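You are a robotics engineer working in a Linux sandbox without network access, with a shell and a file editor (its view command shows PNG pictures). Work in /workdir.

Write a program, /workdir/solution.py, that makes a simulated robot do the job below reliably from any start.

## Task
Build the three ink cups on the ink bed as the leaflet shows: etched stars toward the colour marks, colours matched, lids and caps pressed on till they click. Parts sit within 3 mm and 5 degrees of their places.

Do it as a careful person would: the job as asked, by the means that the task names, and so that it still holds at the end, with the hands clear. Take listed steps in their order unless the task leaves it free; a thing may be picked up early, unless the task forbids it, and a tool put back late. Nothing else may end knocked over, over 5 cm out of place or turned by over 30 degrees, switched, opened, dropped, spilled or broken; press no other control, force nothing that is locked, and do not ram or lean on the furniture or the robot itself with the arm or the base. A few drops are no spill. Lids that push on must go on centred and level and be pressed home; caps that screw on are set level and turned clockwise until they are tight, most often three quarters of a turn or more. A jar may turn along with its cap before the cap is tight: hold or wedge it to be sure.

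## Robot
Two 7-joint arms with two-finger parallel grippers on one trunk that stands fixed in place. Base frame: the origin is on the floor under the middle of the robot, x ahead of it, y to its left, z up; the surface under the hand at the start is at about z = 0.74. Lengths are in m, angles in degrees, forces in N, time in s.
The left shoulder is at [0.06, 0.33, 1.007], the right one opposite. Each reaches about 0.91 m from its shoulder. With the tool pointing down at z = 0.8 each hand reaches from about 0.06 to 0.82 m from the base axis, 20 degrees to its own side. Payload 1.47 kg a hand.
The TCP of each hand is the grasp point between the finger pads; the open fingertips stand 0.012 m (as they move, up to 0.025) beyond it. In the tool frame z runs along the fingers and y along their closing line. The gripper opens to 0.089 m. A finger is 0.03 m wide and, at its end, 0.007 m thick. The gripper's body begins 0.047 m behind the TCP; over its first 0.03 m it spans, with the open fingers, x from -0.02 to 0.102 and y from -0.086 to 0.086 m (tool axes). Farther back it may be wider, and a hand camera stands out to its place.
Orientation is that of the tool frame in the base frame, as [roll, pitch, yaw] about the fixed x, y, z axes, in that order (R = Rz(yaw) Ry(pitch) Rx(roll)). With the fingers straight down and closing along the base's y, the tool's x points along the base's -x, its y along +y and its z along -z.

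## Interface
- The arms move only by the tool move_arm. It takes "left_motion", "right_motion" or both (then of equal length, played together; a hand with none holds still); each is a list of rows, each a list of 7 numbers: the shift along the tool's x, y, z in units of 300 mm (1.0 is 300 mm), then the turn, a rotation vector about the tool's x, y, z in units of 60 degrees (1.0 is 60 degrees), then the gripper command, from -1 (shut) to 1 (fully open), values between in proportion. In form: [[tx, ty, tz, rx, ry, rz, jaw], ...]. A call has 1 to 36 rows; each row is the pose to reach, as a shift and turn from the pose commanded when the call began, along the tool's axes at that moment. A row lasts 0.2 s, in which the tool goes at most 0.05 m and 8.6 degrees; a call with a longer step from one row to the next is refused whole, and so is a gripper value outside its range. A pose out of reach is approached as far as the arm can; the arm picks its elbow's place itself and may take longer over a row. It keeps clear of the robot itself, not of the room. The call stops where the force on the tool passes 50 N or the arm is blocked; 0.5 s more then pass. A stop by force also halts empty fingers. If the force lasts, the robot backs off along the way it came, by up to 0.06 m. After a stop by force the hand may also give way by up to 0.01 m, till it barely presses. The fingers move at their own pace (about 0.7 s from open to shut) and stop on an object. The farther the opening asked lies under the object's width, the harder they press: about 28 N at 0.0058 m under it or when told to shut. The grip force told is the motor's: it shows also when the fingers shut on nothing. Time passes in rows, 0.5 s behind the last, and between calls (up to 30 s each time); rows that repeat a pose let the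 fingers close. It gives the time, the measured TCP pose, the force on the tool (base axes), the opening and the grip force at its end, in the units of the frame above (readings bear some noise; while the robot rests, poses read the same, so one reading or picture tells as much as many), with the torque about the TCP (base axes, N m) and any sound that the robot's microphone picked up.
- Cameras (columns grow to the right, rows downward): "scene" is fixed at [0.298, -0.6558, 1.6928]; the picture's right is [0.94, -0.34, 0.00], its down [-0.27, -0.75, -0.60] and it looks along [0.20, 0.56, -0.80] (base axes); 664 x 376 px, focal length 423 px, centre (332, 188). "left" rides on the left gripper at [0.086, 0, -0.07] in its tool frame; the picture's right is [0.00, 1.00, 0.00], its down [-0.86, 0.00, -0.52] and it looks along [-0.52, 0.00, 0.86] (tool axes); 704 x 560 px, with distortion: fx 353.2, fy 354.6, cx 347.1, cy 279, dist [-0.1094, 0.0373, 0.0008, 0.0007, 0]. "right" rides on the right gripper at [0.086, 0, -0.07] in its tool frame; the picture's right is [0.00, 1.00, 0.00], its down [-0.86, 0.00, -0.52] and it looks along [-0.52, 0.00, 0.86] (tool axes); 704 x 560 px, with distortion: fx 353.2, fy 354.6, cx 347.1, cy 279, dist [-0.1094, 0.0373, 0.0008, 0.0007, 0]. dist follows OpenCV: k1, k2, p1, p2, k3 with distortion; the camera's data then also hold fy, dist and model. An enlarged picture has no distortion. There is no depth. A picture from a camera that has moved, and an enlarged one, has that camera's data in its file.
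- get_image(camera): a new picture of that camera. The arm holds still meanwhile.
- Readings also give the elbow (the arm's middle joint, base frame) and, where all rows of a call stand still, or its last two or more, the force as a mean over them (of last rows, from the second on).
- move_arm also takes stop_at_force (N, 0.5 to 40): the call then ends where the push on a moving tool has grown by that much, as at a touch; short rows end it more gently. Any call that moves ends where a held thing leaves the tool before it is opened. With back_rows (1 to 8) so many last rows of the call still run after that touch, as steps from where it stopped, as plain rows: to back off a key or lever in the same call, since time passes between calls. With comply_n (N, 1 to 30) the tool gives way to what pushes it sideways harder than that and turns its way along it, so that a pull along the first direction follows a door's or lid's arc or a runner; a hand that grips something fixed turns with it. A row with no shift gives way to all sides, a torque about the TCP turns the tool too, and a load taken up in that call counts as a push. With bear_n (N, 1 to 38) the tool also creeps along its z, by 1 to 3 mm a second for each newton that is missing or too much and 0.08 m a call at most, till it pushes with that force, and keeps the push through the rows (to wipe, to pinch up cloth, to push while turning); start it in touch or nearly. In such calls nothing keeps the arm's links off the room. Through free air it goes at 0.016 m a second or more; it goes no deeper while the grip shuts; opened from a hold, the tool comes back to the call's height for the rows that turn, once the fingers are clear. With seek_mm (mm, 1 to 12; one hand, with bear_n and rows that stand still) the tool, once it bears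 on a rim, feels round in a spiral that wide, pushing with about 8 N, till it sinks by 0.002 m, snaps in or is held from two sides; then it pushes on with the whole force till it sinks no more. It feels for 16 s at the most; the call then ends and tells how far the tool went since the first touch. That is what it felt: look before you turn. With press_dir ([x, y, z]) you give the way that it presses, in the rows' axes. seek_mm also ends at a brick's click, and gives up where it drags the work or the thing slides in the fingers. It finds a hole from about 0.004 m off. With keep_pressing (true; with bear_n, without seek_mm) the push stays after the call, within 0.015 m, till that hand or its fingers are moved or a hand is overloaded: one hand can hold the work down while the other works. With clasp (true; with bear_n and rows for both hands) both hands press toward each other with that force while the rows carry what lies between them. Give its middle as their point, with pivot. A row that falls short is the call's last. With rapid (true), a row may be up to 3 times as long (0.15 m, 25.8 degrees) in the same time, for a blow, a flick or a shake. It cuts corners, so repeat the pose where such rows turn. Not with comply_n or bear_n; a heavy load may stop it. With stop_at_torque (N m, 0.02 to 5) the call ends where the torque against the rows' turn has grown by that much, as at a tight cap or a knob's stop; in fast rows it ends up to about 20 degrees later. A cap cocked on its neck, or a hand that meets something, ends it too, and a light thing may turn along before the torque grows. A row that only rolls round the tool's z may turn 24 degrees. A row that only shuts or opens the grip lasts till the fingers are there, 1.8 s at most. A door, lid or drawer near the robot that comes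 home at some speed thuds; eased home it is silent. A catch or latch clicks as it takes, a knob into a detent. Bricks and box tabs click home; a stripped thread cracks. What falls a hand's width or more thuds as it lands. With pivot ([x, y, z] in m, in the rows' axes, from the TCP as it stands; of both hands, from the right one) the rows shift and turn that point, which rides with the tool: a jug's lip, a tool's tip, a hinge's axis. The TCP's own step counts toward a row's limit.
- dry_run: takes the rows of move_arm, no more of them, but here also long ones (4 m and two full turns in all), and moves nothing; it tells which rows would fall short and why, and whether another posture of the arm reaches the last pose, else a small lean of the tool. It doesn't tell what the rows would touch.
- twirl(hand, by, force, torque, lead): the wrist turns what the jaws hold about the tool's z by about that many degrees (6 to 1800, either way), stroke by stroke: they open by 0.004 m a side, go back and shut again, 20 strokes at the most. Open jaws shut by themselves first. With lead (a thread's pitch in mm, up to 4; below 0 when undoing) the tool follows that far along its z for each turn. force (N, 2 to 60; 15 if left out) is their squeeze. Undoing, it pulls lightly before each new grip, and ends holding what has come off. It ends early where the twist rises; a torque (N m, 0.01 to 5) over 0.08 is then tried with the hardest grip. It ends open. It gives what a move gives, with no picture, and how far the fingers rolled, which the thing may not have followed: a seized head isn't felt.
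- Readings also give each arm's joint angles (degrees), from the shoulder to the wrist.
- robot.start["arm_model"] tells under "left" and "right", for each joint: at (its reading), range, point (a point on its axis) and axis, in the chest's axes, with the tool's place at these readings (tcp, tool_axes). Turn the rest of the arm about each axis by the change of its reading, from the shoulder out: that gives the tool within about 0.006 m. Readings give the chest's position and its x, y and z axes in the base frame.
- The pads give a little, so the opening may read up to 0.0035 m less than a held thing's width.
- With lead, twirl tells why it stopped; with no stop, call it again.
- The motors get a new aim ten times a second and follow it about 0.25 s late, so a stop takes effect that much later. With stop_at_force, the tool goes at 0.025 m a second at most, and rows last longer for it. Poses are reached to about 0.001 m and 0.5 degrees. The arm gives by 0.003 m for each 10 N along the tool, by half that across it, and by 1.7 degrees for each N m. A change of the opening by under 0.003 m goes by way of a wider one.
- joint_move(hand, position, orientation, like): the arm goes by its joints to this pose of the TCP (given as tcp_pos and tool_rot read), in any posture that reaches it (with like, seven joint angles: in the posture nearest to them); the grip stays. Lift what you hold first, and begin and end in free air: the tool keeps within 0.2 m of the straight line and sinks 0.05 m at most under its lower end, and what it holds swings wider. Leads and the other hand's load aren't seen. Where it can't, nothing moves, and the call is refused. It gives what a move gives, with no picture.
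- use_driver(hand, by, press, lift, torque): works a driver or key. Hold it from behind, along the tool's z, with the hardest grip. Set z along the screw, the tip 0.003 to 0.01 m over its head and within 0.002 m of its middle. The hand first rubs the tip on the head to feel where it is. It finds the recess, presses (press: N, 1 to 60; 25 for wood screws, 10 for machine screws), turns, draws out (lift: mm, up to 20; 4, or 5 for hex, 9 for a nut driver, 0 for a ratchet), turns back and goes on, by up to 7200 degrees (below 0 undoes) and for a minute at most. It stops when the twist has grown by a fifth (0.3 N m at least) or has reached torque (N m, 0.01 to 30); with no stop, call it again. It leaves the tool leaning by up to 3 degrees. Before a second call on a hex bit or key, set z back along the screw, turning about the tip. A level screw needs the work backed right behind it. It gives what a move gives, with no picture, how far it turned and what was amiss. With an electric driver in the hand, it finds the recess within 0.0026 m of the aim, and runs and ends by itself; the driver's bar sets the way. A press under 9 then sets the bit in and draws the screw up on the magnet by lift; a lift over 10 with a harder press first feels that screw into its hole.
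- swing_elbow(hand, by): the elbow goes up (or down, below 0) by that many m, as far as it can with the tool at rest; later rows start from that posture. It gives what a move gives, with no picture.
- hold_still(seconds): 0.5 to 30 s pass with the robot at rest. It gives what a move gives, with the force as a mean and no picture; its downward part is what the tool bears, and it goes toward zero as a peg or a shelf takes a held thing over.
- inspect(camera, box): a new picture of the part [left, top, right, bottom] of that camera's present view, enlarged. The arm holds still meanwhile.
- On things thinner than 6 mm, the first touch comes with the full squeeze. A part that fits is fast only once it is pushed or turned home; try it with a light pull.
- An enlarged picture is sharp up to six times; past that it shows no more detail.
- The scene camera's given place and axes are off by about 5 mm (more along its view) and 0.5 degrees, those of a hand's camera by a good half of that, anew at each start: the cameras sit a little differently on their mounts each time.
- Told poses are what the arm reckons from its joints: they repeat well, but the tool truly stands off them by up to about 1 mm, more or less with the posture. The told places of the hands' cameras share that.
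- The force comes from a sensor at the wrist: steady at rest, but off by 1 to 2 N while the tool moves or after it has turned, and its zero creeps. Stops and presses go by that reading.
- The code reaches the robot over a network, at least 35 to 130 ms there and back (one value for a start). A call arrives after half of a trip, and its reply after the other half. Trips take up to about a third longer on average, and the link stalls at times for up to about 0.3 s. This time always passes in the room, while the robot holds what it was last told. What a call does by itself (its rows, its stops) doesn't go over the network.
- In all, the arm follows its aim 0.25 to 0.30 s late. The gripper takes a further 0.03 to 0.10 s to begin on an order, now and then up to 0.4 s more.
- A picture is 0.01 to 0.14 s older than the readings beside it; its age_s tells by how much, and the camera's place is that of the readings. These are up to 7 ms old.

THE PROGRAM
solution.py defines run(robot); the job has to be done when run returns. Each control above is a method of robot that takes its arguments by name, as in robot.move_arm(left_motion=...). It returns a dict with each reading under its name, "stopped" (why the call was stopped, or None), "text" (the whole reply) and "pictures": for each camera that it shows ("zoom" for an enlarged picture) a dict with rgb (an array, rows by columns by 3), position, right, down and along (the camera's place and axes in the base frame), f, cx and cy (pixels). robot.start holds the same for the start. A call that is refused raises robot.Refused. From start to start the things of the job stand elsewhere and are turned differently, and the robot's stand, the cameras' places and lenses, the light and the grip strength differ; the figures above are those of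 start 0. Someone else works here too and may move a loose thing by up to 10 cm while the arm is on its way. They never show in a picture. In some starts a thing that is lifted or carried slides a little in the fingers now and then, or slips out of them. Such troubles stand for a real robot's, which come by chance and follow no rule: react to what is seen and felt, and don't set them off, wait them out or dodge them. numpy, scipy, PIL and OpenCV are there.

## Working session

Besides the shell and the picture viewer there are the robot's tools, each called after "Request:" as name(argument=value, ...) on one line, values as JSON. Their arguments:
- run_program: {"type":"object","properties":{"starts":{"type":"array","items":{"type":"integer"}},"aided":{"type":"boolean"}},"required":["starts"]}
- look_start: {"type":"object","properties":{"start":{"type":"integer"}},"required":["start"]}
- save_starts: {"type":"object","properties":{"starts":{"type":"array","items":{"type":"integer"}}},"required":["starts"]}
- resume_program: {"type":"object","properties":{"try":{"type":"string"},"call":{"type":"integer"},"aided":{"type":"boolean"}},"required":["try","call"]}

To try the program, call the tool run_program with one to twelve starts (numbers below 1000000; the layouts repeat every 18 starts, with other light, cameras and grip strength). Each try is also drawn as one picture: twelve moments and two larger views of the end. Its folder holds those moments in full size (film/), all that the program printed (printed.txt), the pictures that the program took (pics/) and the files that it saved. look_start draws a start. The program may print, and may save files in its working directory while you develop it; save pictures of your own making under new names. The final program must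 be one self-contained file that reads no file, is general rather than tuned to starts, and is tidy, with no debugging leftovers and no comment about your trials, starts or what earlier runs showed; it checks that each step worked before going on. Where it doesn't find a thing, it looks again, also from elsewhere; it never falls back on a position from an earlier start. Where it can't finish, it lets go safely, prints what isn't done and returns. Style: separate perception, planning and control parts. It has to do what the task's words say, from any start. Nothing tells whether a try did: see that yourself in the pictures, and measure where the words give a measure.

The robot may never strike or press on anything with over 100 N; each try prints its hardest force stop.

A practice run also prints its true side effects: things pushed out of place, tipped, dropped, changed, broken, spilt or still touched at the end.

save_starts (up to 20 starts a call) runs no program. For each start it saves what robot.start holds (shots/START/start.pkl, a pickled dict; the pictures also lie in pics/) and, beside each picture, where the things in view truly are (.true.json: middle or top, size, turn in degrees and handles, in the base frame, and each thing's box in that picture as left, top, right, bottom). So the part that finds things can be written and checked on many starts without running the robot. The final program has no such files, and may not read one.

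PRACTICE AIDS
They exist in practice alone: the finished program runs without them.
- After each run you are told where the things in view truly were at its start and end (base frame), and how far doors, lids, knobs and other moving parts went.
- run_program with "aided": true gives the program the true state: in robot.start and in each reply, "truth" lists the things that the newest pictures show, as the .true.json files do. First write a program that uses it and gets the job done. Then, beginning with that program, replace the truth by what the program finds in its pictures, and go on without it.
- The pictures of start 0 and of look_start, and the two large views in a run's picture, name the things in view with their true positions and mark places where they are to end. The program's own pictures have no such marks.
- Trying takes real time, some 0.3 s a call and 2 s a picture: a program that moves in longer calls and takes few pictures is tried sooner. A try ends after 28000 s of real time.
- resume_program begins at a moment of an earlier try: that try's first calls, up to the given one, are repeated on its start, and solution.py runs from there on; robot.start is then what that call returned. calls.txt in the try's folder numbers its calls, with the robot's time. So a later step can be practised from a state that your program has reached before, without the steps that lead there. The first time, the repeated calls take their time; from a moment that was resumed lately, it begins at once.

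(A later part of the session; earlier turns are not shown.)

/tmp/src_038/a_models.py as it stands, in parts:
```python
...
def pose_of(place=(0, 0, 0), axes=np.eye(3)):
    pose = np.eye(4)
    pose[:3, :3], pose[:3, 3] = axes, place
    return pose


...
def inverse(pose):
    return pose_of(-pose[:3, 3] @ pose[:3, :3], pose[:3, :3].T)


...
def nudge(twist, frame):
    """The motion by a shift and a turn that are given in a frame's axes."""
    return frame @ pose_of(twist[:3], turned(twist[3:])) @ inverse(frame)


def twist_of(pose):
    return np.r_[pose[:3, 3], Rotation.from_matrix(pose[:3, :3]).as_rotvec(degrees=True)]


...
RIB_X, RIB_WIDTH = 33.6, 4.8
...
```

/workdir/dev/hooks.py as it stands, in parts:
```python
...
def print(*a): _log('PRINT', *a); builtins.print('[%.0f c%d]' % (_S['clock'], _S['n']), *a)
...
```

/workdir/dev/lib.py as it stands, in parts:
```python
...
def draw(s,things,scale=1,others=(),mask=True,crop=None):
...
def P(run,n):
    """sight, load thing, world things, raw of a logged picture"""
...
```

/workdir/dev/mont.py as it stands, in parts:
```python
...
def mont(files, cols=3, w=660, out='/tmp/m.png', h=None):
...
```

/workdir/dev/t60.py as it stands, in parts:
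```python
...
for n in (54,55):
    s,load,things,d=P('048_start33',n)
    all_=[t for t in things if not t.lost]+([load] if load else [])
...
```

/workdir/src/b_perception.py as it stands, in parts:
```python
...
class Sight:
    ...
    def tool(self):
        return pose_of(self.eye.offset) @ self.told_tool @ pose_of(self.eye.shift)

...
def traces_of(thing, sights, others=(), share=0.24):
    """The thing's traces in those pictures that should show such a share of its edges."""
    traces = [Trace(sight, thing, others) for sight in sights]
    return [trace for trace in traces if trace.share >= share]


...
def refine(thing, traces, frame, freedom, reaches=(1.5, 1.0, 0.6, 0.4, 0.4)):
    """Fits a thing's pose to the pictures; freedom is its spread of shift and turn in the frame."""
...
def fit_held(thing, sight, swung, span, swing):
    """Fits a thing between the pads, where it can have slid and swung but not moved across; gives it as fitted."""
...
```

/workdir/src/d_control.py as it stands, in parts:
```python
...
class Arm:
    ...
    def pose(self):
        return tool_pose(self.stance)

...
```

View /tmp/m.png

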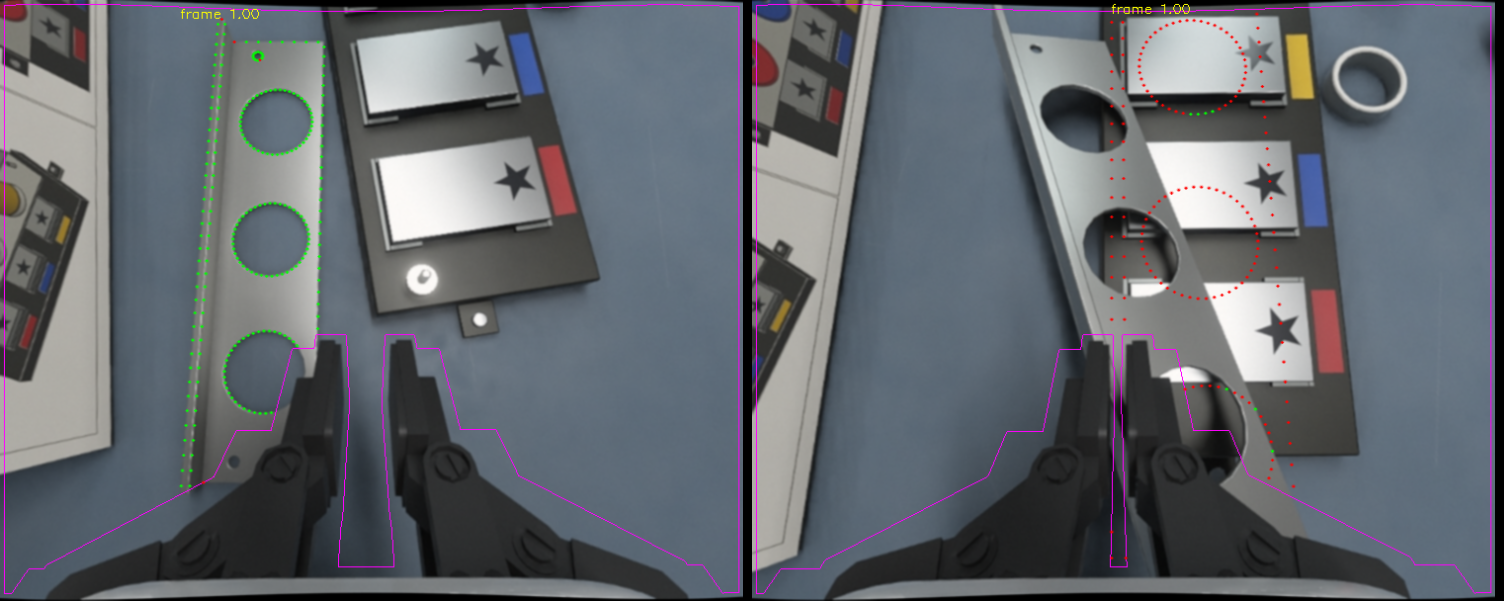

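```bash
cd /workdir; sed -n 1,400p src/c_planning.py
```

```text
# ============================================================================
# Planning
# ============================================================================

PLAY = 12.0     # how much wider than a thing the fingers open round it


def lattice(corners, spacing):
    """Balls, as rows of a middle and a radius, that stand for a convex piece."""
    share = np.linspace(0, 1, int(np.ptp(corners, axis=0).max() / spacing) + 2)[:, None, None, None]
    points = (corners[:, None] * share + corners * (1 - share)).reshape(-1, 3)
    points = points[np.unique(np.rint(points / spacing), axis=0, return_index=True)[1]]
    points = np.vstack([points, corners])
    return np.c_[points, np.full(len(points), max(0.0, spacing - 6) / 3)]


@lru_cache(maxsize=None)
def hand_balls(opening):
    fingers = [lattice(piece, spacing) for piece, spacing in zip(finger_pieces(opening), (4, 4, 6, 6, 9, 9, 10, 10))]
    return np.vstack(fingers + [lattice(block.corners(), 15) for block in HAND_BODY])


@lru_cache(maxsize=None)
def outermost_balls(width):
    """Those that can be the hand's lowest while it shuts on a thing of this width."""
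    balls = np.vstack([hand_balls(round(width)), hand_balls(round(width + PLAY))])
    return balls[ConvexHull(balls[:, :3]).vertices]


@dataclass(eq=False)
class Grip:
    entry: np.ndarray           # the tool in the thing's frame as the fingers shut
    hold: np.ndarray            # and once the thing has lined up with the pads
    width: float
    cost: float
    sink: float = 0.0           # how much deeper the fingers feel for something to rest on
    spread: float = 3.0         # by how much more than the width the shut fingers may stand open

    @property
    def opening(self):
        return self.width + PLAY

    def is_shut_on_it(self, opening):
        return self.width - min(4.0, self.width / 3) < opening < self.width + self.spread


def pinch(place, width, azimuth, lean):
    """The tool pose whose pads take an upright line from this point upward."""
    sine = np.sin(np.radians(lean))
    rise = min(2.5, FINGER_HALF_WIDTH * abs(sine))
    forward = rise / sine - np.sign(sine) * FINGER_HALF_WIDTH if sine else 0.0
    axes = attitude(azimuth, lean)
    return pose_of(place + rise * UP - axes @ (forward, 0, fingertip(width)), axes)


def rib_grips():
    """Grips on the frame's rib, right down on its sheet; one that comes in rolled tips the frame over to the pads."""
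    grips = []
    for azimuth, lean, roll, y in product((-90, 90), (0, 10, 20, 30, 40), range(-36, 37, 6), range(-60, 61, 20)):
        hold = pinch(np.array([RIB_X, y, 5.0]), RIB_WIDTH, azimuth, lean)
        entry = nudge(np.r_[0, 0, 0, roll, 0, 0], upright(RIB_X, y, 13, azimuth)) @ hold
        lowest = carried(entry, np.vstack(finger_pieces(RIB_WIDTH + PLAY)[:2]))[:, 2].min()
        deeper = pose_of((0, 0, (2.0 - lowest) / entry[2, 2]))
        cost = (lean / 25) ** 2 + (roll / 18) ** 2 + (y / 35) ** 2
        grips.append(Grip(entry @ deeper, hold @ deeper, RIB_WIDTH, cost, sink=3.0, spread=9.0))
    return grips


@lru_cache(maxsize=None)
def grips_of(shape):
    """The grips with which a thing can be fitted into its seat."""
    if shape is FRAME:
        return rib_grips()
    width = GRIP_WIDTHS[shape]
    heights = {PLATE: [2.5], RING: [2.5, 5], BARREL: [22], CORE: [39.5, 42.5], LID: [3], CAP: [2.5]}[shape]
    ways = [(0, 0)] if shape.is_round else product((0, 180), (0, -12, 12))
    grips = []
    for (azimuth, x), z, lean in product(ways, heights, (-15, 0, 10, 20, 28, 35, 42, 50, 57)):
        pose = pinch(np.array([x, 0, z]), width, azimuth, lean)
        grips.append(Grip(pose, pose, width, (lean / 20) ** 2 + (x / 10) ** 2 + (z - heights[0]) / 10 + (lean < 0)))
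    return grips


@lru_cache(maxsize=None)
def all_grips_of(shape):
    """Those, and grips from all round on a thing's flanks for when it does not stand upright."""
    flanks = [(2 * radius, line(low * UP, high * UP, 0.5)[:, :3], 0) for radius, low, high in shape.walls]
    if shape is PLATE:
        flanks = [(GRIP_WIDTHS[PLATE], line((-40, 0, 5), (40, 0, 5), 0.5)[:, :3], azimuth) for azimuth in (0, 180)]
    grips = list(grips_of(shape))
    ways = product(flanks, (0.15, 0.5, 0.85), range(-180, 180, 10), (-11, 0, 11), (3, 7, 13))
    for (width, flank, azimuth), share, lean, across, depth in ways:
        axes, anchor, tip = attitude(azimuth, lean), flank[int(share * len(flank))], fingertip(width)
        pose = pose_of(anchor - axes @ (across, 0, tip - depth), axes)
        x, _, z = carried(inverse(pose), flank).T
        held = flank[(np.abs(x) < FINGER_HALF_WIDTH) & (z < tip)]
        fingers = np.vstack([hand_balls(round(width + play)) for play in (3, PLAY)])
        if len(held) >= 10 and (shape.distance(carried(pose, fingers[:, :3])) - fingers[:, 3]).min() > 0.8:
            lever = np.linalg.norm(held.mean(0) - shape.height / 2 * UP)
            grips.append(Grip(pose, pose, width, 1.0 + 40 / len(held) + 3 / depth + (lever / 18) ** 2))
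    return grips


class Reach:
    """Which tool poses one arm can take."""
    TO_WRIST, WRIST_OFFSET = 247.0, 76.0
    SHORTEST, EASY, LONGEST = 215.0, 615.0, 640.0      # from the shoulder to the wrist's joint
    TWIST = 170.0                                      # of the azimuth against the arm's heading

    def __init__(self, shoulder):
        self.shoulder = shoulder
        self.parking = np.array([shoulder[0] + 290, shoulder[1] * 1.3, 1000, 0, 10, 0])

    def wrist(self, poses):
        along = poses[..., :3, 2]
        behind = poses[..., :3, 3] - self.TO_WRIST * along
        aside = self.shoulder - behind
        aside = aside - along * (aside * along).sum(-1, keepdims=True)
        return behind + self.WRIST_OFFSET * aside / np.linalg.norm(aside, axis=-1, keepdims=True)

    def stretch(self, poses):
        return np.linalg.norm(self.wrist(poses) - self.shoulder, axis=-1)

    def heading(self, places):
        way = places[..., :3] - self.shoulder
        return np.degrees(np.arctan2(way[..., 1], way[..., 0]))

    def distance(self, place):
        return np.linalg.norm((place[:3] - self.shoulder)[:2])

    def cost(self, poses):
        """How awkward it is to work at these poses and just above them; infinite out of reach."""
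        stretch = np.maximum(self.stretch(poses), self.stretch(pose_of(40 * UP) @ poses))
        azimuth = np.degrees(np.arctan2(poses[..., 0, 1], -poses[..., 1, 1]))
        twist = np.abs(wrapped(azimuth - self.heading(poses[..., 3])))
        cost = (np.maximum(stretch - self.EASY, 0) / 18) ** 2 + (np.maximum(300 - stretch, 0) / 70) ** 2
        possible = (stretch > self.SHORTEST) & (stretch < self.LONGEST) & (twist < self.TWIST)
        return np.where(possible, cost + (twist / 170) ** 2, np.inf)

    def stance(self, pose):
        return stance_of(pose, self.heading(pose[:3, 3]))

    def nearer(self, stance, by):
        way = (self.shoulder - stance[:3]) * [1, 1, 0]
        return shifted(stance, by * way / np.linalg.norm(way))

    def eased(self, stance):
        """The stance half way to one, at the same height, in which all joints have room."""
        plain = np.r_[self.nearer(stance, self.distance(stance) - 480)[:3], self.heading(stance), 20, 0]
        return (stance + plain) / 2

    def drawn_in(self, stance):
        """The stance, moved level toward the shoulder as far as it must be."""
        for _ in range(8):
            excess = self.stretch(tool_pose(stance)) - self.LONGEST
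            if excess < 0.1:
                break
            stance = self.nearer(stance, excess)
        return stance


def arm_balls(reach, pose, opening, load=None):
    """Balls that stand for the hand, for the forearm and for what the hand holds at this pose."""
    balls = hand_balls(round(opening))
    if load is not None:
        points = carried(load.pose, load.shape.surface)
        balls = np.vstack([balls, np.c_[points, np.zeros(len(points))]])
    wrist = reach.wrist(pose)
    forearm = wrist + np.linspace(0, 0.4, 6)[:, None] * (reach.shoulder - wrist)
    return np.vstack([np.c_[carried(pose, balls[:, :3]), balls[:, 3]], np.c_[forearm, np.full(6, 60.0)]])


def clearances(balls, things, table):
    """The balls' distances from the table and from each thing that is near them."""
    lowest = balls[:, 2] - balls[:, 3]
    gaps = [lowest.min() - table.z]
    for thing in things:
        corners = thing.corners
        near = (balls[:, :3] + balls[:, 3:] > corners.min(0) - 30) & (balls[:, :3] - balls[:, 3:] < corners.max(0) + 30)
        near = balls[near.all(1)]
        if len(near):
            gaps.append((thing.distance(near[:, :3]) - near[:, 3]).min())
    return np.array(gaps)


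SPINS = np.array([upright(0, 0, 0, yaw) for yaw in range(0, 360, 10)])


def spins_of(shape, pose):
    """The poses that are all the same to a thing of this shape; the first has its y axis level."""
    return pose @ upright(0, 0, 0, bearing(pose[2])) @ SPINS if shape.is_round else pose[None]


class Site:
    """The ways in which the hands can take a thing that has one of these poses, or set it down so.

    The cost of the tool's lean is 1 at the angle given as steep. A thing may be let go from as high as
    the drop, where the hand would else touch the table. Coming things count as if they were there.
    Groping is the cost of working there with a hand whose camera is blind.
    """

    def __init__(self, planner, thing, poses, grips, taking=False, steep=np.inf, drop=0.0, costs=0.0, coming=(),
                 groping=4.0):
        self.planner, self.thing, self.pose, self.grips, self.coming = planner, thing, poses[0], grips, list(coming)
        self.poses = poses @ np.array([grip.entry if taking else grip.hold for grip in grips])[:, None]
        widths, lift = np.array([grip.width for grip in grips]), np.zeros(self.poses.shape[:2])
        for width in set(widths):
            balls, heights = outermost_balls(width), self.poses[widths == width, :, 2]
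            lowest = (heights[..., :3] @ balls[:, :3].T - balls[:, 3]).min(-1) + heights[..., 3]
            lift[widths == width] = np.maximum(planner.world.table.z + 1.2 - lowest, 0)
        self.poses[..., 2, 3] += lift
        roll = np.degrees(np.arcsin(np.clip(self.poses[..., 2, 1], -1, 1)))
        lean = np.degrees(np.arccos(np.clip(-self.poses[..., 2, 2], -1, 1)))
        ease = np.where((lift <= drop + 0.5) & (np.abs(roll) < 40) & (lean < 85),
                        costs + lift / 3 + (roll / 25) ** 2 + (lean / steep) ** 2, np.inf)
        self.costs = {hand: ease + reach.cost(self.poses) + groping * (hand in planner.blind)
                      for hand, reach in planner.reaches.items()}
        self.bounds = {hand: costs.min(1) for hand, costs in self.costs.items()}
        self.grip_costs = np.array([grip.cost for grip in grips])
        self.stands = {}

    def stand(self, hand, index):
        """The cost and the tool pose of the best way with this hand and grip."""
        if (hand, index) not in self.stands:
            best, costs = (np.inf, None), self.costs[hand][index]
            others = self.planner.obstacles(hand, self.thing) + self.coming
            for spin in np.argsort(costs)[:len(SPINS)]:
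                if costs[spin] >= best[0]:
                    break
                pose = self.poses[index, spin]
                cost = costs[spin] + self.planner.crowding(hand, pose, self.grips[index], others)
                best = (cost, pose) if cost < best[0] else best
            self.stands[hand, index] = best
        return self.stands[hand, index]

    def least_cost(self):
        least = np.inf
        for bound, hand, index in ranked({hand: self.grip_costs + self.bounds[hand] for hand in self.bounds}):
            if bound < least:
                least = min(least, self.grip_costs[index] + self.stand(hand, index)[0])
        return least


class InHand:
    """Stands for the site of a thing that a hand holds already."""

    def __init__(self, hand, thing, grip):
        self.thing, self.pose, self.grips = thing, thing.pose, [grip]
        self.bounds, self.grip_costs = {hand: np.zeros(1)}, np.zeros(1)

    def stand(self, hand, index):
        return 0.0, None


def ranked(bounds):
    return sorted((bound, hand, index) for hand in bounds for index, bound in enumerate(bounds[hand]) if bound < np.inf)


@dataclass(eq=False)
class Carry:
    """One hand takes a thing at one tool pose and sets it down at another."""
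    cost: float
    thing: Thing
    hand: str
    grip: Grip
    pick: np.ndarray
    put: np.ndarray
    step: Step = None           # the step that it does; without one the thing is left on the table

    @property
    def goal(self):
        """The thing as it is let go."""
        return replace(self.thing, pose=self.put @ inverse(self.grip.hold))


@dataclass(eq=False)
class Pull:
    """One hand presses its shut fingertips on a plate, at one stance, and slides it a way along the table."""
    cost: float
    thing: Thing
    hand: str
    press: np.ndarray
    way: np.ndarray


class Planner:
    """Chooses what to carry next, and the hands, grips, stops on the table and routes for it."""
    STOP_COST = 4.0
    ELBOW_ROOM = 300.0          # between a working hand and a parked one
    HIGH = 940.0                # where a hand can swing about freely

    def __init__(self, reaches, world, blind=()):
        self.reaches, self.world = reaches, world
        self.blind = blind      # hands whose cameras show nothing
        self.failed = []        # hands and tool poses at which something went wrong

    # Room

    def obstacles(self, hand, *without):
        parked = [Thing(PARKED_HAND, upright(*reach.parking[:3]))
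                  for other, reach in self.reaches.items() if other != hand]
        return [thing for thing in self.world.things if thing not in without] + parked

    def crowding(self, hand, pose, grip, others):
        """The cost of how close the opened hand comes to things; infinite if it would touch one."""
        if any(other.shape is PARKED_HAND and gap(other.pose, pose) < self.ELBOW_ROOM for other in others):
            return np.inf
        gaps = clearances(arm_balls(self.reaches[hand], pose, grip.opening), others, self.world.table)
        repeats = sum(other == hand and np.abs(twist_of(inverse(pose) @ old)).max() < 15 for other, old in self.failed)
        return (np.maximum(9 - gaps[1:], 0) ** 2).sum() / 25 + 2.0 * repeats if gaps.min() > 1.0 else np.inf

    def can_stand(self, hand, stance, opening, thing=None):
        pose, reach = tool_pose(stance), self.reaches[hand]
        gaps = clearances(arm_balls(reach, pose, opening), self.obstacles(hand, thing), self.world.table)
        return gaps[0] > -2 and gaps[1:].min(initial=0) > -0.8 and reach.stretch(pose) < reach.LONGEST + 4

    def spare_room(self, hand, stance, opening, load=None):
        """How much farther from everything the hand and its load are than they must be on their way."""
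        balls = arm_balls(self.reaches[hand], tool_pose(stance), opening, load)
        berth = 18 if load is None else 11 + load.shape.radius / 10
        return clearances(balls, self.obstacles(hand), self.world.table).min() - berth

    def free_spots(self, thing, apart=25):
        """Poses on the table at which a thing would lie so far apart from all others."""
        shape, table = thing.shape, self.world.table
        places = grid(520, 40) + (560, self.world.bed.pose[1, 3], table.z)
        places = places[(table.margin(places) > 110) & (places[:, 0] > 370) & (places[:, 0] < 770)]
        outline = np.vstack([shape.outline[::3, :3], shape.skin[::3]]) * [1, 1, 0]
        spots = []
        for yaw in [0] if shape.is_round else range(0, 360, 30):
            points = places[:, None] + outline @ turned(yaw * UP).T
            room = np.min([other.plan_distance(points).min(1) for other in self.world.things if other is not thing], 0)
            spots += [upright(*place, yaw) for place in places[(room > apart) & (table.margin(points).min(1) > 90)]]
        return spots

    # Carries

    def site(self, thing, pose, **options):
        return Site(self, thing, spins_of(thing.shape, pose), grips_of(thing.shape), **options)

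    def seat_site(self, part, seat):
        return self.site(part, seat, steep=18, groping=25.0)

    def can_take(self, part):
        """Whether a hand can take a part with a grip that it can be fitted with."""
        return self.site(part, part.pose, taking=True).least_cost() < np.inf

    @staticmethod
    def bounds(source, target):
        """For each hand and grip, a cost that a carry between two sites cannot undercut."""
        own = source.grip_costs + gap(source.pose, target.pose) / 600
        return {hand: own + source.bounds[hand] + target.bounds[hand] for hand in source.bounds}

    def carry(self, source, target, limit=np.inf):
        """The cheapest carry between two sites, if one costs less than the limit."""
        best = None
        for cost, hand, index in ranked(self.bounds(source, target)):
            for site in source, target:
                cost += site.stand(hand, index)[0] - site.bounds[hand][index] if cost < limit else 0
            if cost < limit:
                limit, best = cost, Carry(cost, source.thing, hand, source.grips[index],
                                          source.stand(hand, index)[1], target.stand(hand, index)[1])
        return best

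    def carry_by_stop(self, source, target, limit=np.inf, coming=()):
        """The first of two carries by way of a stop on the table, if they cost less than the limit."""
        stops, best = [], None
        for spot in self.free_spots(source.thing):
            down, up = self.site(source.thing, spot), self.site(source.thing, spot, taking=True, coming=coming)
            legs = [min(map(np.min, self.bounds(*leg).values())) for leg in ((source, down), (up, target))]
            stops.append((sum(legs) + self.STOP_COST, down, up))
        for rank, (bound, down, up) in enumerate(sorted(stops, key=lambda stop: stop[0])[:60]):
            if bound >= limit or best and rank > 12:
                break
            first = self.carry(source, down, limit - self.STOP_COST)
            second = first and self.carry(up, target, limit - self.STOP_COST - first.cost)
            if second:
                limit = first.cost + second.cost + self.STOP_COST
                best = replace(first, cost=limit)
        return best

    def fitting(self, step, parts):
        """The first carry on the cheapest way by which one of the parts gets to a step's seat."""
        seat, best = self.world.seat_of(step), None
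        sites = [(self.site(part, part.pose, taking=True), self.seat_site(part, seat)) for part in parts]
        for source, target in sites:
            best = self.carry(source, target, best.cost if best else np.inf) or best
        best = best and replace(best, step=step)
        for least, source, target in sorted(((source.least_cost(), source, target) for source, target in sites),
                                            key=lambda option: option[0]):
            if least + target.least_cost() + self.STOP_COST + 0.5 < (best.cost if best else np.inf):
                best = self.carry_by_stop(source, target, best.cost if best else np.inf) or best
        return best

    def making_way(self, stages):
        """A carry that takes a part out of a nook that the stages to come would make, if there is such a part."""
        seats, coming = {key: thing.pose for key, thing in self.world.seated.items()}, []
        for step in (step for stage in stages for step in stage):
```

```bash
cd /workdir; sed -n 400,610p src/c_planning.py; sed -n 160,290p src/b_perception.py
```

```text
        for step in (step for stage in stages for step in stage):
            seats[step.key] = seats[step.base_key] @ upright(*step.place)
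            coming.append(Thing(step.shape, seats[step.key]))
        for part in self.world.loose():
            if part.shape is not stages[0][0].shape and self.world.bed.plan_distance(part.middle) < 160:
                now, later = (self.site(part, part.pose, taking=True, coming=things) for things in ((), coming))
                if later.least_cost() > now.least_cost() + self.STOP_COST:
                    carry = self.carry_by_stop(now, self.seat_site(part, seats[part.shape, 1]), coming=coming)
                    if carry is not None:
                        return carry
        return None

    def landing(self, source, spot, tilt):
        """The site from which a thing that is let go comes to rest on a spot at this tilt."""
        shape, spins = source.thing.shape, SPINS if source.thing.shape.is_round else SPINS[:1]
        shares, leeway = np.array([0, -0.5, 0.5, -1, 1]), STEADY_TILTS[shape]
        tilts = leeway * shares
        if tilt:
            headings = [reach.heading(spot[:3, 3]) for reach in self.reaches.values()]
            spins = [upright(0, 0, 0, heading + side) for heading in headings for side in (-90, 90)]
            tilts, shares = np.r_[tilt + 16 * shares, -tilt + 16 * shares], np.tile(shares, 2)
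        poses = np.array([spot @ spin @ shape.resting(turned((0, angle, 0))) for spin in spins for angle in tilts])
        costs = np.tile(4 * shares ** 2, len(spins))
        return Site(self, source.thing, poses, source.grips, steep=45, drop=10, costs=costs)

    def ways_down(self, source, tilt):
        """Carries that leave a thing on the table at this tilt, not far off, the cheapest first."""
        def remoteness(spot):
            return gap(spot, source.pose) / 2 + min(abs(self.reaches[hand].distance(spot[:3, 3]) - 500)
                                                    for hand in source.bounds)

        for apart, choice in ((60, np.s_[:10]), (25, np.s_[:120:4])):
            spots = sorted(self.free_spots(source.thing, apart), key=remoteness)[choice]
            carries = [self.carry(source, self.landing(source, spot, tilt)) for spot in spots]
            if any(carries):
                break
        return sorted(filter(None, carries), key=lambda carry: carry.cost)

    def righting(self, thing, pose, stops):
        """The first carry of a way that leaves a thing upright on the table, after so many stops in other attitudes."""
        source = Site(self, thing, spins_of(thing.shape, pose), all_grips_of(thing.shape), taking=True, steep=45)
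        grips = [grip for grip, *bounds in zip(source.grips, *source.bounds.values()) if min(bounds) < np.inf]
        if not grips or source.least_cost() == np.inf:
            return None
        source = Site(self, thing, spins_of(thing.shape, pose), grips, taking=True, steep=45)
        tilts = [tilt for tilt in REST_TILTS[thing.shape][1:] if tilt < slant_of(pose) + 45] if stops else [0]
        for carry in (carry for tilt in tilts for carry in self.ways_down(source, tilt)[:2]):
            if not stops or self.righting(thing, carry.goal.at_rest(self.world.table.z), stops - 1):
                return carry
        return None

    def tidying(self, things):
        """The first carry that helps to stand one of the things upright on a free spot."""
        carries = (self.righting(thing, thing.pose, stops) for thing in things for stops in range(3))
        return next(filter(None, carries), None)

    def way_out(self, hand, thing, grip):
        """A carry by which a hand sets what it holds down on the table, upright if it can."""
        source = InHand(hand, thing, grip)
        return next((carry for tilt in REST_TILTS[thing.shape] for carry in self.ways_down(source, tilt)), None)

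    def huddle(self, parts):
        """The loose things close to those of the parts that no hand can take as it must, and then these parts."""
        parts = [part for part in parts if not self.can_take(part)]
        return [other for other in self.world.loose()
                if any(other is not part and other.distance_from(part) < 60 for part in parts)] + parts

    def next_step(self, stage):
        """The row is filled from the end that is farther from the parts."""
        offsets = [part.middle[1] - self.world.bed.pose[1, 3] for step in stage for part in self.world.parts_for(step)]
        middle = [step for step in stage if step.station == 1 and len(stage) < 3]
        return (middle or stage)[-1 if sum(offsets) > 0 else 0]

    def next_carry(self, stages):
        """What to do next: stand fallen parts up, make way, fit a part, or else clear the room round one."""
        world, step = self.world, self.next_step(stages[0])
        fallen = [part for part in world.loose() if world.is_astray(part) and part.shape is not FRAME]
        carry = self.tidying(sorted(fallen, key=lambda part: -part.middle[2]))
        if carry is None and step.shape is not PLATE:
            carry = self.making_way(stages)
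        parts = world.parts_for(step)
        return (carry or self.fitting(step, filter(world.is_astray, parts)) or self.fitting(step, parts)
                or self.tidying(self.huddle(parts)))

    # Pulls

    def pulls_by(self, hand, plate, place):
        """The ways in which a hand can draw a plate, by a place on its top, to where it can be taken."""
        reach, others = self.reaches[hand], [other for other in self.world.things if other is not plate]
        pose = min((pinch(place, 0, reach.heading(place), lean) for lean in (35, 45, 55)), key=reach.cost)
        press = reach.stance(pose)
        for turn, length in product((0, -35, 35, -70, 70), (50, 75, 100)):
            way = -length * turned((press[3] + turn) * UP)[:, 0]
            shifts = np.linspace(0, 1, 6)[:, None] * way
            swept = carried(plate.pose, PLATE.outline[:, :3]) + shifts[1:, None]
            room = min(other.plan_distance(swept).min() for other in others)
            if room > 5 and all(self.can_stand(hand, shifted(press, shift), 0, plate) for shift in shifts):
                taking = self.site(plate, pose_of(way) @ plate.pose, taking=True).least_cost()
                yield Pull(taking + reach.cost(pose) + 40 / room, plate, hand, press, way)

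    def next_pull(self):
        """The best way, if there is one, to slide a plate that lies too far off into a hand's reach."""
        pulls = [pull for part in self.world.loose()
                 if part.shape is PLATE and not self.world.is_astray(part) and not self.can_take(part)
                 for hand, x, y in product(self.reaches, (-36, 0, 36), (-14, 14))
                 for pull in self.pulls_by(hand, part, carried(part.pose, (x, y, PLATE.height)))]
        return min((pull for pull in pulls if pull.cost < np.inf), key=lambda pull: pull.cost, default=None)

    # Routes

    def outlook(self, hand, place, distance, turn, lean):
        """A stance from which a hand's camera sees a place; one that it cannot get over is seen more aslant."""
        def crowds_parked_hand():
            balls = arm_balls(reach, tool_pose(reach.drawn_in(stance)), FULL_OPENING)
            return (np.linalg.norm(balls[:, :2] - parked.middle[:2], axis=1) - balls[:, 3]).min() < 190

        reach, parked = self.reaches[hand], self.obstacles(hand)[-1]
        for turn, lean, distance in np.linspace((turn, lean, distance), (turn / 5, 80, 450), 11):
            stance = viewpoint(place, reach.heading(place) + turn, lean, distance)
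            if reach.stretch(tool_pose(stance)) < reach.LONGEST + distance / 3 and not crowds_parked_hand():
                break
        while crowds_parked_hand():
            stance = reach.nearer(stance, 20)
        return self.first_clear(hand, reach.nearer(stance, min(reach.distance(stance) - 330, 0)), FULL_OPENING)

    def lookout(self, hand, stance, opening, load=None):
        """A stance over a working one, from which the hand's camera sees the work past what it holds."""
        azimuth, lean = np.radians(stance[3:5])
        back = 0 if load is None else -60 * np.tan(max(lean, 0)) * np.array([np.cos(azimuth), np.sin(azimuth), 0])
        rise = 40 if load is not None and load.shape is FRAME else 85       # the frame hides the pins from any height
        return self.first_clear(hand, shifted(stance, back + rise * UP), opening, load)

    def first_clear(self, hand, stance, opening, load=None):
        """The lowest stance in reach, from this one upward, that keeps its distance from everything."""
        for _ in range(40):
            option = self.reaches[hand].drawn_in(stance)
            room = self.spare_room(hand, option, opening, load)
            if room >= 0 or stance[2] > self.HIGH + 200:
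                break
            stance = shifted(stance, np.clip(1 - room, 5, 25) * UP)
        return option

    def entry(self, hand, goal):
        """A high stance on the way from the parking place to a goal."""
        reach, stance = self.reaches[hand], np.r_[goal[:2], max(goal[2], self.HIGH), goal[3:5], 0]
        return self.first_clear(hand, reach.nearer(stance, max(reach.distance(stance) - 620, 0)), FULL_OPENING)

    def ways(self, hand, start, goal):
        """Level ways between two stances: straight, bent to either side, and by a place with room to turn."""
        reach, middle = self.reaches[hand], (start + goal) / 2
        aside = turned((bearing(goal - start) + 90) * UP)[:, 0]
        yield [start, goal]
        for offset in (-60, 60, -130, 130):
            yield [start, shifted(middle, offset * aside), goal]
        for depth in (120, 240):
            hub = reach.nearer(middle, min(depth, reach.distance(middle) - 380))[:3]
            yield [start, np.r_[hub, start[3:]], np.r_[hub, goal[3:]], goal]

    def route(self, hand, start, goal, opening, load=None):
        """Stances that lead from the start over what is between to the goal; a load is carried low and gently."""
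        reach, table = self.reaches[hand], self.world.table
        level, stride = (max(start[2], goal[2]), 40) if load is None else (min(start[2], goal[2]), 25)
        least, best = np.inf, None
        for way in self.ways(hand, *(np.r_[end[:2], level, end[3:]] for end in (start, goal))):
            stances = between(way, stride, 8)
            cost = len(stances) + sum(max(90 - table.margin(stance), 0) / 10 + max(330 - reach.distance(stance), 0) / 10
                                      for stance in stances if load is not None)
            heights = []
            for stance in stances:
                if cost < least:
                    heights.append(self.first_clear(hand, stance, opening, load)[2])
                    cost += (heights[-1] - level) / 12 if heights[-1] < self.HIGH + 200 else np.inf
            if cost < least:
                heights = np.max([np.r_[heights[:1], heights[:-1]], heights, np.r_[heights[1:], heights[-1:]]], 0)
                least, best = cost, [np.r_[stance[:2], z, stance[3:]] for stance, z in zip(stances, heights)]
        return best and [reach.drawn_in(stance) for stance in between([start, *best, goal], stride, 8)[1:] or [goal]]


def between(stances, length, angle):
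    """The stances, with others between them so that no step is longer than this."""
    path = [stances[0]]
    for start, end in zip(stances, stances[1:]):
        change = end - start
        count = int(np.ceil(max(np.linalg.norm(change[:3]) / length, np.abs(change[3:]).sum() / angle) - 1e-6))
        path += [start + change * (k + 1) / count for k in range(count)]
    return path


def stance_to_hold(load, pose, like):
    """The stance at which a held thing has a pose; a round one may be turned so as to keep the azimuth."""
    stance = stance_of(pose @ inverse(load.pose), like[3])
    if load.shape.is_round:
        turn = nudge(np.r_[0, 0, 0, 0, 0, like[3] - stance[3]], pose_of(pose[:3, 3]))
        stance = stance_of(turn @ pose @ inverse(load.pose), like[3])
    return stance


def approach_to(pick, thing, grip):
    """The stance just over a thing from which the open fingers come down along its sides."""
    pose = tool_pose(pick)
    across = (pose @ inverse(grip.entry) @ grip.hold)[:3, 1]
    rise = thing.corners[:, 2].max() - carried(pose, np.vstack(finger_pieces(grip.width)[:2]))[:, 2].min()
    return shifted(pick, min(rise + 12, 90) * (UP - across * across[2]))


def viewpoint(point, azimuth, lean, distance):
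    """The stance at which a point lies in the middle of the hand's picture."""
    return np.r_[point - attitude(azimuth, lean) @ (CAMERA_PLACE + distance * CAMERA_ALONG), azimuth, lean, 0]
    return name if chroma @ HUES[name] > (0.2 if name == 'blue' else 0.45) else None


class Trace:
    """The edges of a thing that one picture should show."""

    def __init__(self, sight, thing, others=()):
        self.sight = sight
        edges = thing.shape.edges_from(carried(inverse(thing.pose), sight.camera[:3, 3]))
        points, hiding = carried(thing.pose, edges[:, :3]), [other for other in others if other is not thing]
        seen, self.share = sight.shows(points), 0.0
        if seen.any():
            facing = sight.is_open_to(points, [thing])
            seen &= facing
            seen[seen] = sight.is_open_to(points[seen], hiding)
            self.share = seen.sum() / max(facing.sum(), 1)
        self.edges = edges[seen]

    def rebase(self, pose):
        """Takes the edges into the frame in which the thing has this pose."""
        self.edges = np.c_[carried(pose, self.edges[:, :3]), self.edges[:, 3:] @ pose[:3, :3].T]
        return self

    def lay(self, pose):
        """The edges' points, pixels, normals in the picture and mm per pixel."""
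        points = carried(pose, self.edges[:, :3])
        pixels, scale = self.sight.project(points)
        along = self.sight.project(points + 0.1 * self.edges[:, 3:] @ pose[:3, :3].T)[0] - pixels
        along /= np.linalg.norm(along, axis=1, keepdims=True) + 1e-9
        return points, pixels, along[:, ::-1] * [-1, 1], scale

    def overlap(self, pose, shifts):
        """For each shift of the thing, how well the picture's edges lie on its own."""
        points, _, normals, _ = self.lay(pose)
        camera = self.sight.camera
        points, shifts = carried(inverse(camera), points).astype(np.float32), shifts @ camera[:3, :3]
        x, y, depth = (points[:, k] + shifts[:, k, None].astype(np.float32) for k in range(3))
        scale, (column, row) = self.sight.f / np.maximum(depth, 1), self.sight.centre.tolist()
        found = cv2.remap(self.sight.field, column + x * scale, row + y * scale, cv2.INTER_LINEAR)
        return found.reshape(len(shifts), -1) @ doubled(normals).ravel().astype(np.float32)

    def match(self, pose, reach):
        """For each edge point the nearest clear edge: its offset in mm, and its strength."""
        points, pixels, normals, scale = self.lay(pose)
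        spread = np.maximum(reach / scale, 0.9)[:, None]
        offsets = np.arange(-np.ceil(2 * spread.max()) - 1, np.ceil(2 * spread.max()) + 1.1, 0.5)
        across = pixels[:, None] + normals[:, None] * offsets[:, None]
        along = (normals[:, ::-1] * [1, -1])[:, None]
        profile = sum(sampled(self.sight.image, across + k * along, cv2.INTER_CUBIC) for k in (-1.5, 0, 1.5)) / 3
        slope = np.linalg.norm(profile[:, 2:] - profile[:, :-2], axis=2)
        before, peak, after = slope[:, :-2], slope[:, 1:-1], slope[:, 2:]
        offsets = offsets[2:-2] + 0.25 * (before - after) / np.minimum(before - 2 * peak + after, -1e-6)
        aligned = np.einsum('nsk,nk->ns', sampled(self.sight.field, across[:, 2:-2]), doubled(normals))
        strength = np.maximum(aligned, 0) * ((peak >= before) & (peak > after))
        best = np.arange(len(points)), (strength * np.sqrt(peak) * np.exp(-0.5 * (offsets / spread) ** 2)).argmax(1)
        offset = np.where(strength[best] > 0, offsets[best], 0)
        return points, normals, offset * scale, strength[best] / (1 + (offset / spread[:, 0]) ** 4)

    def evidence(self, pose, frame, reach):
        """Normal equations for the twist, in a frame, that lays the edges on the picture's."""
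        points, normals, offset, weight = self.match(pose, reach)
        camera = self.sight.camera
        local = carried(inverse(camera), points)
        pull = np.c_[normals, -(normals * local[:, :2]).sum(1) / local[:, 2]] @ camera[:3, :3].T @ frame[:3, :3]
        rows = np.c_[pull, np.radians(np.cross(carried(inverse(frame), points), pull))]
        return rows.T @ (rows * weight[:, None]), rows.T @ (offset * weight), weight.sum()


def traces_of(thing, sights, others=(), share=0.24):
    """The thing's traces in those pictures that should show such a share of its edges."""
    traces = [Trace(sight, thing, others) for sight in sights]
    return [trace for trace in traces if trace.share >= share]


def slide(thing, traces, shifts, turns=(np.eye(4),), reluctance=2.0):
    """Moves a thing by that one of the turns and shifts which suits the pictures best; small ones win ties."""
    scores = np.array([sum(trace.overlap(turn @ thing.pose, shifts) for trace in traces) for turn in turns])
    lengths = np.linalg.norm(shifts, axis=1)
    angles = np.linalg.norm([twist_of(turn)[3:] for turn in turns], axis=1, keepdims=True)
    scores -= reluctance * (lengths / lengths.max() + angles / max(angles.max(), 1))
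    turn, shift = np.unravel_index(scores.argmax(), scores.shape)
    thing.pose = pose_of(shifts[shift]) @ turns[turn] @ thing.pose


def refine(thing, traces, frame, freedom, reaches=(1.5, 1.0, 0.6, 0.4, 0.4)):
    """Fits a thing's pose to the pictures; freedom is its spread of shift and turn in the frame."""
    start, twist, stiffness = thing.pose, np.zeros(6), np.diag(1 / np.square(freedom))
    for reach in reaches:
        weights, pull, support = map(sum, zip(*(trace.evidence(thing.pose, frame, reach) for trace in traces)))
        twist = twist + np.linalg.solve(weights + stiffness, pull - stiffness @ twist)
        thing.pose = nudge(twist, frame) @ start
    thing.score = support / sum(len(trace.edges) for trace in traces)


def grid(span, step, first=(1, 0, 0), second=(0, 1, 0)):
    steps = np.arange(-int(span / step), int(span / step) + 1) * step
    return np.array([a * np.asarray(first) + b * np.asarray(second) for a in steps for b in steps])


def locate(thing, sights, others=(), span=5.0, swing=4.0, share=0.24, rise=0.01):
    """Fits a thing's place and yaw near its present pose; tells whether it was in view at all."""
    traces = traces_of(thing, sights, others, share)
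    if not traces:
        return False
    frame, shows_yaw = pose_of(thing.middle), not thing.shape.is_round or 20 < slant_of(thing.pose) < 160
    yaws = np.linspace(-swing, swing, 2 * int(swing * thing.shape.radius / 120) + 3) if shows_yaw else [0]
    slide(thing, traces, grid(span, max(1.0, span / 10)), [nudge(np.r_[0, 0, 0, 0, 0, yaw], frame) for yaw in yaws])
    refine(thing, traces, frame, (10, 10, rise, 0.001, 0.001, 10 if shows_yaw else 0.001))
    return True


def settle(thing, sights, others=(), tilts=()):
    """Fits a thing's height and tilt too, trying these tilts first; tells whether it was in view at all."""
    traces = traces_of(thing, sights, others)
    frame = thing.pose @ pose_of(thing.shape.level * UP)
    if traces and tilts:
        axes = circle(1, 0, count=12)[:, :3]
        turns = [nudge(np.r_[0, 0, 0, tilt * axis], frame) for tilt in tilts for axis in axes] + [np.eye(4)]
        slide(thing, traces, np.vstack([grid(2.6, 1.3) + z * UP for z in np.arange(-4.5, 5, 1.5)]), turns)
        return settle(thing, sights, others)
    if traces:
        refine(thing, traces, frame, (5, 5, 3, 5, 5, 0.001 if thing.shape.is_round else 5))
    return bool(traces)


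def bears_out(seen, thing):
    """Whether a thing shows clearly, or nearly as clearly as when it was found."""
    return seen.score > min(CLEAR, 0.75 * thing.score)


def skin_tone(thing, sights, points=None):
```

```bash
cd /workdir/dev; cat > t61.py <<'EOF'
from lib import *
s,load,things,d=P('048_start33',55)
print(load.pose, d['width'])
rel=inverse(s.tool)@load.pose
print(np.round(rel,2))
# tool position in the frame's coordinates
tp=inverse(rel); print(tp[:3,3])
ims=[]
best=[]
for roll in range(-48,49,6):
    # roll about the frame's long axis through the rib
    ax=load.pose@pose_of((RIB_X,tp[1,3],13))
    t=replace(load,pose=nudge(np.r_[0,0,0,0,roll,0],ax)@load.pose)
    r=fit_held(t,s,0,8,15)
    tr=traces_of(r,[s])
    sc=r.score
    if tr: refine(r,tr,s.tool@pose_of((0,0,15)),(3,3,3,5,5,5),(2,1.5,1,0.6,0.4,0.3,0.3))
    print(roll,round(sc,2),round(r.score,2),np.round(twist_of(inverse(ax)@r.pose@inverse(load.pose)@ax),1))
    best.append(r)
r=max(best,key=lambda t:t.score)
mont([draw(s,[r],1.3)],1,900,'/tmp/m.png')
EOF
OMP_NUM_THREADS=1 python3 t61.py; grep -n "RIB_" ../src/a_models.py | head; grep -h "take frame" ../runs/*/log.txt | awk '{print}' | grep -oE "cost [0-9.]+ pick \[[^]]*\]" | sed -E 's/[][]//g' | awk '{print $2, $8, $9}' | sort -n | awk '{printf "%s/%s/%s  ", $1,$2,$3}'
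```

```text
[[   1.      0.     -0.    672.71]
 [  -0.      1.      0.   -147.14]
 [   0.     -0.      1.    809.73]
 [   0.      0.      0.      1.  ]] 6.5
[[ 0.   -0.77  0.64 29.18]
 [-1.   -0.   -0.   33.6 ]
 [ 0.   -0.64 -0.77 77.45]
 [ 0.    0.    0.    1.  ]]
[33.6  72.14 40.57]
-48 0.14 0.12 [ -0.3   2.1  -1.4   0.9 -47.   -0.7]
-42 0.11 0.14 [ -0.7  -0.7   1.2  -0.1 -41.3   0.2]
-36 0.14 0.16 [  0.6   1.6   1.2   8.  -36.5  -2.6]
-30 0.14 0.15 [ -0.1   1.9   0.6   8.2 -30.7  -2.2]
-24 0.12 0.13 [ -0.1  -6.5   1.9  -1.5 -23.7   0.6]
-18 0.14 0.14 [ -0.6  -6.2  -3.2  -2.4 -18.    0.8]
-12 0.13 0.14 [  0.6  -5.8  -1.1  -1.7 -13.5  -0.2]
-6 0.12 0.11 [-0.2 -6.7 -0.4  0.  -5.9  0.1]
0 0.1 0.11 [ 1.3 -2.1 -1.  -0.4  1.  -1.1]
6 0.09 0.08 [ 1.3 -2.4  1.6  1.2  6.2 -0.4]
12 0.12 0.12 [ 0.7  1.1  5.5  0.6 13.2  0. ]
18 0.14 0.16 [ 0.3 -2.1 -0.4  0.1 18.6  0.3]
24 0.13 0.14 [ 0.4  1.3 -3.6  0.8 23.6  0.1]
30 0.23 0.23 [-0.6 -0.8 10.9  0.4 30.7  0.2]
36 0.2 0.21 [-0.1  0.1 10.2  0.5 34.5  0.2]
42 0.14 0.2 [-0.1  3.6  9.  -0.3 42.   0.4]
48 0.15 0.15 [ 0.1 -3.8 -7.2 -0.8 48.2 -0.8]
230:RIB_X, RIB_WIDTH = 33.6, 4.8
267:    rib = RIB_X - RIB_WIDTH / 2, RIB_X + RIB_WIDTH / 2
317:GRIP_WIDTHS = {PLATE: 56, FRAME: RIB_WIDTH, RING: 50, BARREL: 50, CORE: 12, LID: 57, CAP: 18}
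0.9/-0./-6.  0.9/-0./-6.  0.9/-0./-6.  0.9/-0./-6.  0.9/-0./-6.  0.9/-0./-6.  1.3/0./-12.  2.1/10.4/5.8  2.1/9.8/-6.3  2.3/-0./-18.  2.3/-0./-18.  2.3/-0./-18.  2.3/0./-18.  2.3/0./-18.  2.3/0./-18.  2.4/-0./-18.  2.5/-0./-18.  2.5/0./-18.  2.5/0./-18.  2.7/10./-18.  2.7/10./-18.  2.8/10./-18.  2.8/10./12.  2.9/10./12.  2.9/10./12.  3.5/10./-18.  3.6/0./-24.  3.7/-0./-24.  3.7/0./-24.  3.7/0./-24.  3.7/10./-24.  3.7/10./-24.  3.7/10./24.  3.7/10./24.  3.8/-0.3/-10.1  3.8/10./-24.  3.8/10./-24.  3.8/10./-24.  3.8/10./-24.  3.8/10./-24.  3.8/10./24.  3.8/10./24.  3.9/10./-24.  3.9/10./24.  4.2/10.1/-6.  4.3/10./-24.  4.3/10./18.  4.4/10./-24.  4.4/10./-24.  4.4/10./-24.  4.4/10./24.  4.4/10./24.  4.5/10./-24.  4.5/10./-24.  4.5/10./-24.  4.5/10./-24.  4.5/10./-24.  4.6/10./-24.  4.7/10./-24.  4.9/10./24.  4.9/10./24.  5.0/10./24.  5.6/10./-24.  6.1/10./-30.  6.1/10./-30.  6.1/10./30.  6.3/10./-30.  6.4/10./-30.  6.5/10./-30.  6.5/10./-30.  6.6/30./0.  6.9/10./-30.  7.0/10./-30.  7.1/10./-30.  7.1/10./21.5  7.2/10./-30.  7.2/10./-30.  7.3/10.2/21.5  7.7/9.9/-21.6  8.1/-0.1/-15.9  8.3/0./15.5  8.4/10./36.  8.6/10./-36.  8.6/9.9/-21.7  8.7/0.1/22.  8.7/20.1/21.5  8.8/-0.1/-21.9  8.8/10./-36.  8.8/10./-36.  8.9/10./-36.  9.0/30./-12.  9.1/10.2/21.9  9.2/10.1/21.6  9.4/-0./-21.4  9.5/0./21.6  9.7/10.1/-9.7  9.7/20.1/21.5  9.8/19.9/-4.  9.8/9.9/-21.4  10.0/20.1/9.8  10.3/30./6.  10.5/30./-6.  10.5/30./6.  10.5/30./6.  11.2/29.9/0.1  13.4/20./-36.  15.0/30./36.  15.2/20./-12.  16.6/20./-12.  16.7/20./-12.  17.2/20./-12.  20.4/40./36.  
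```

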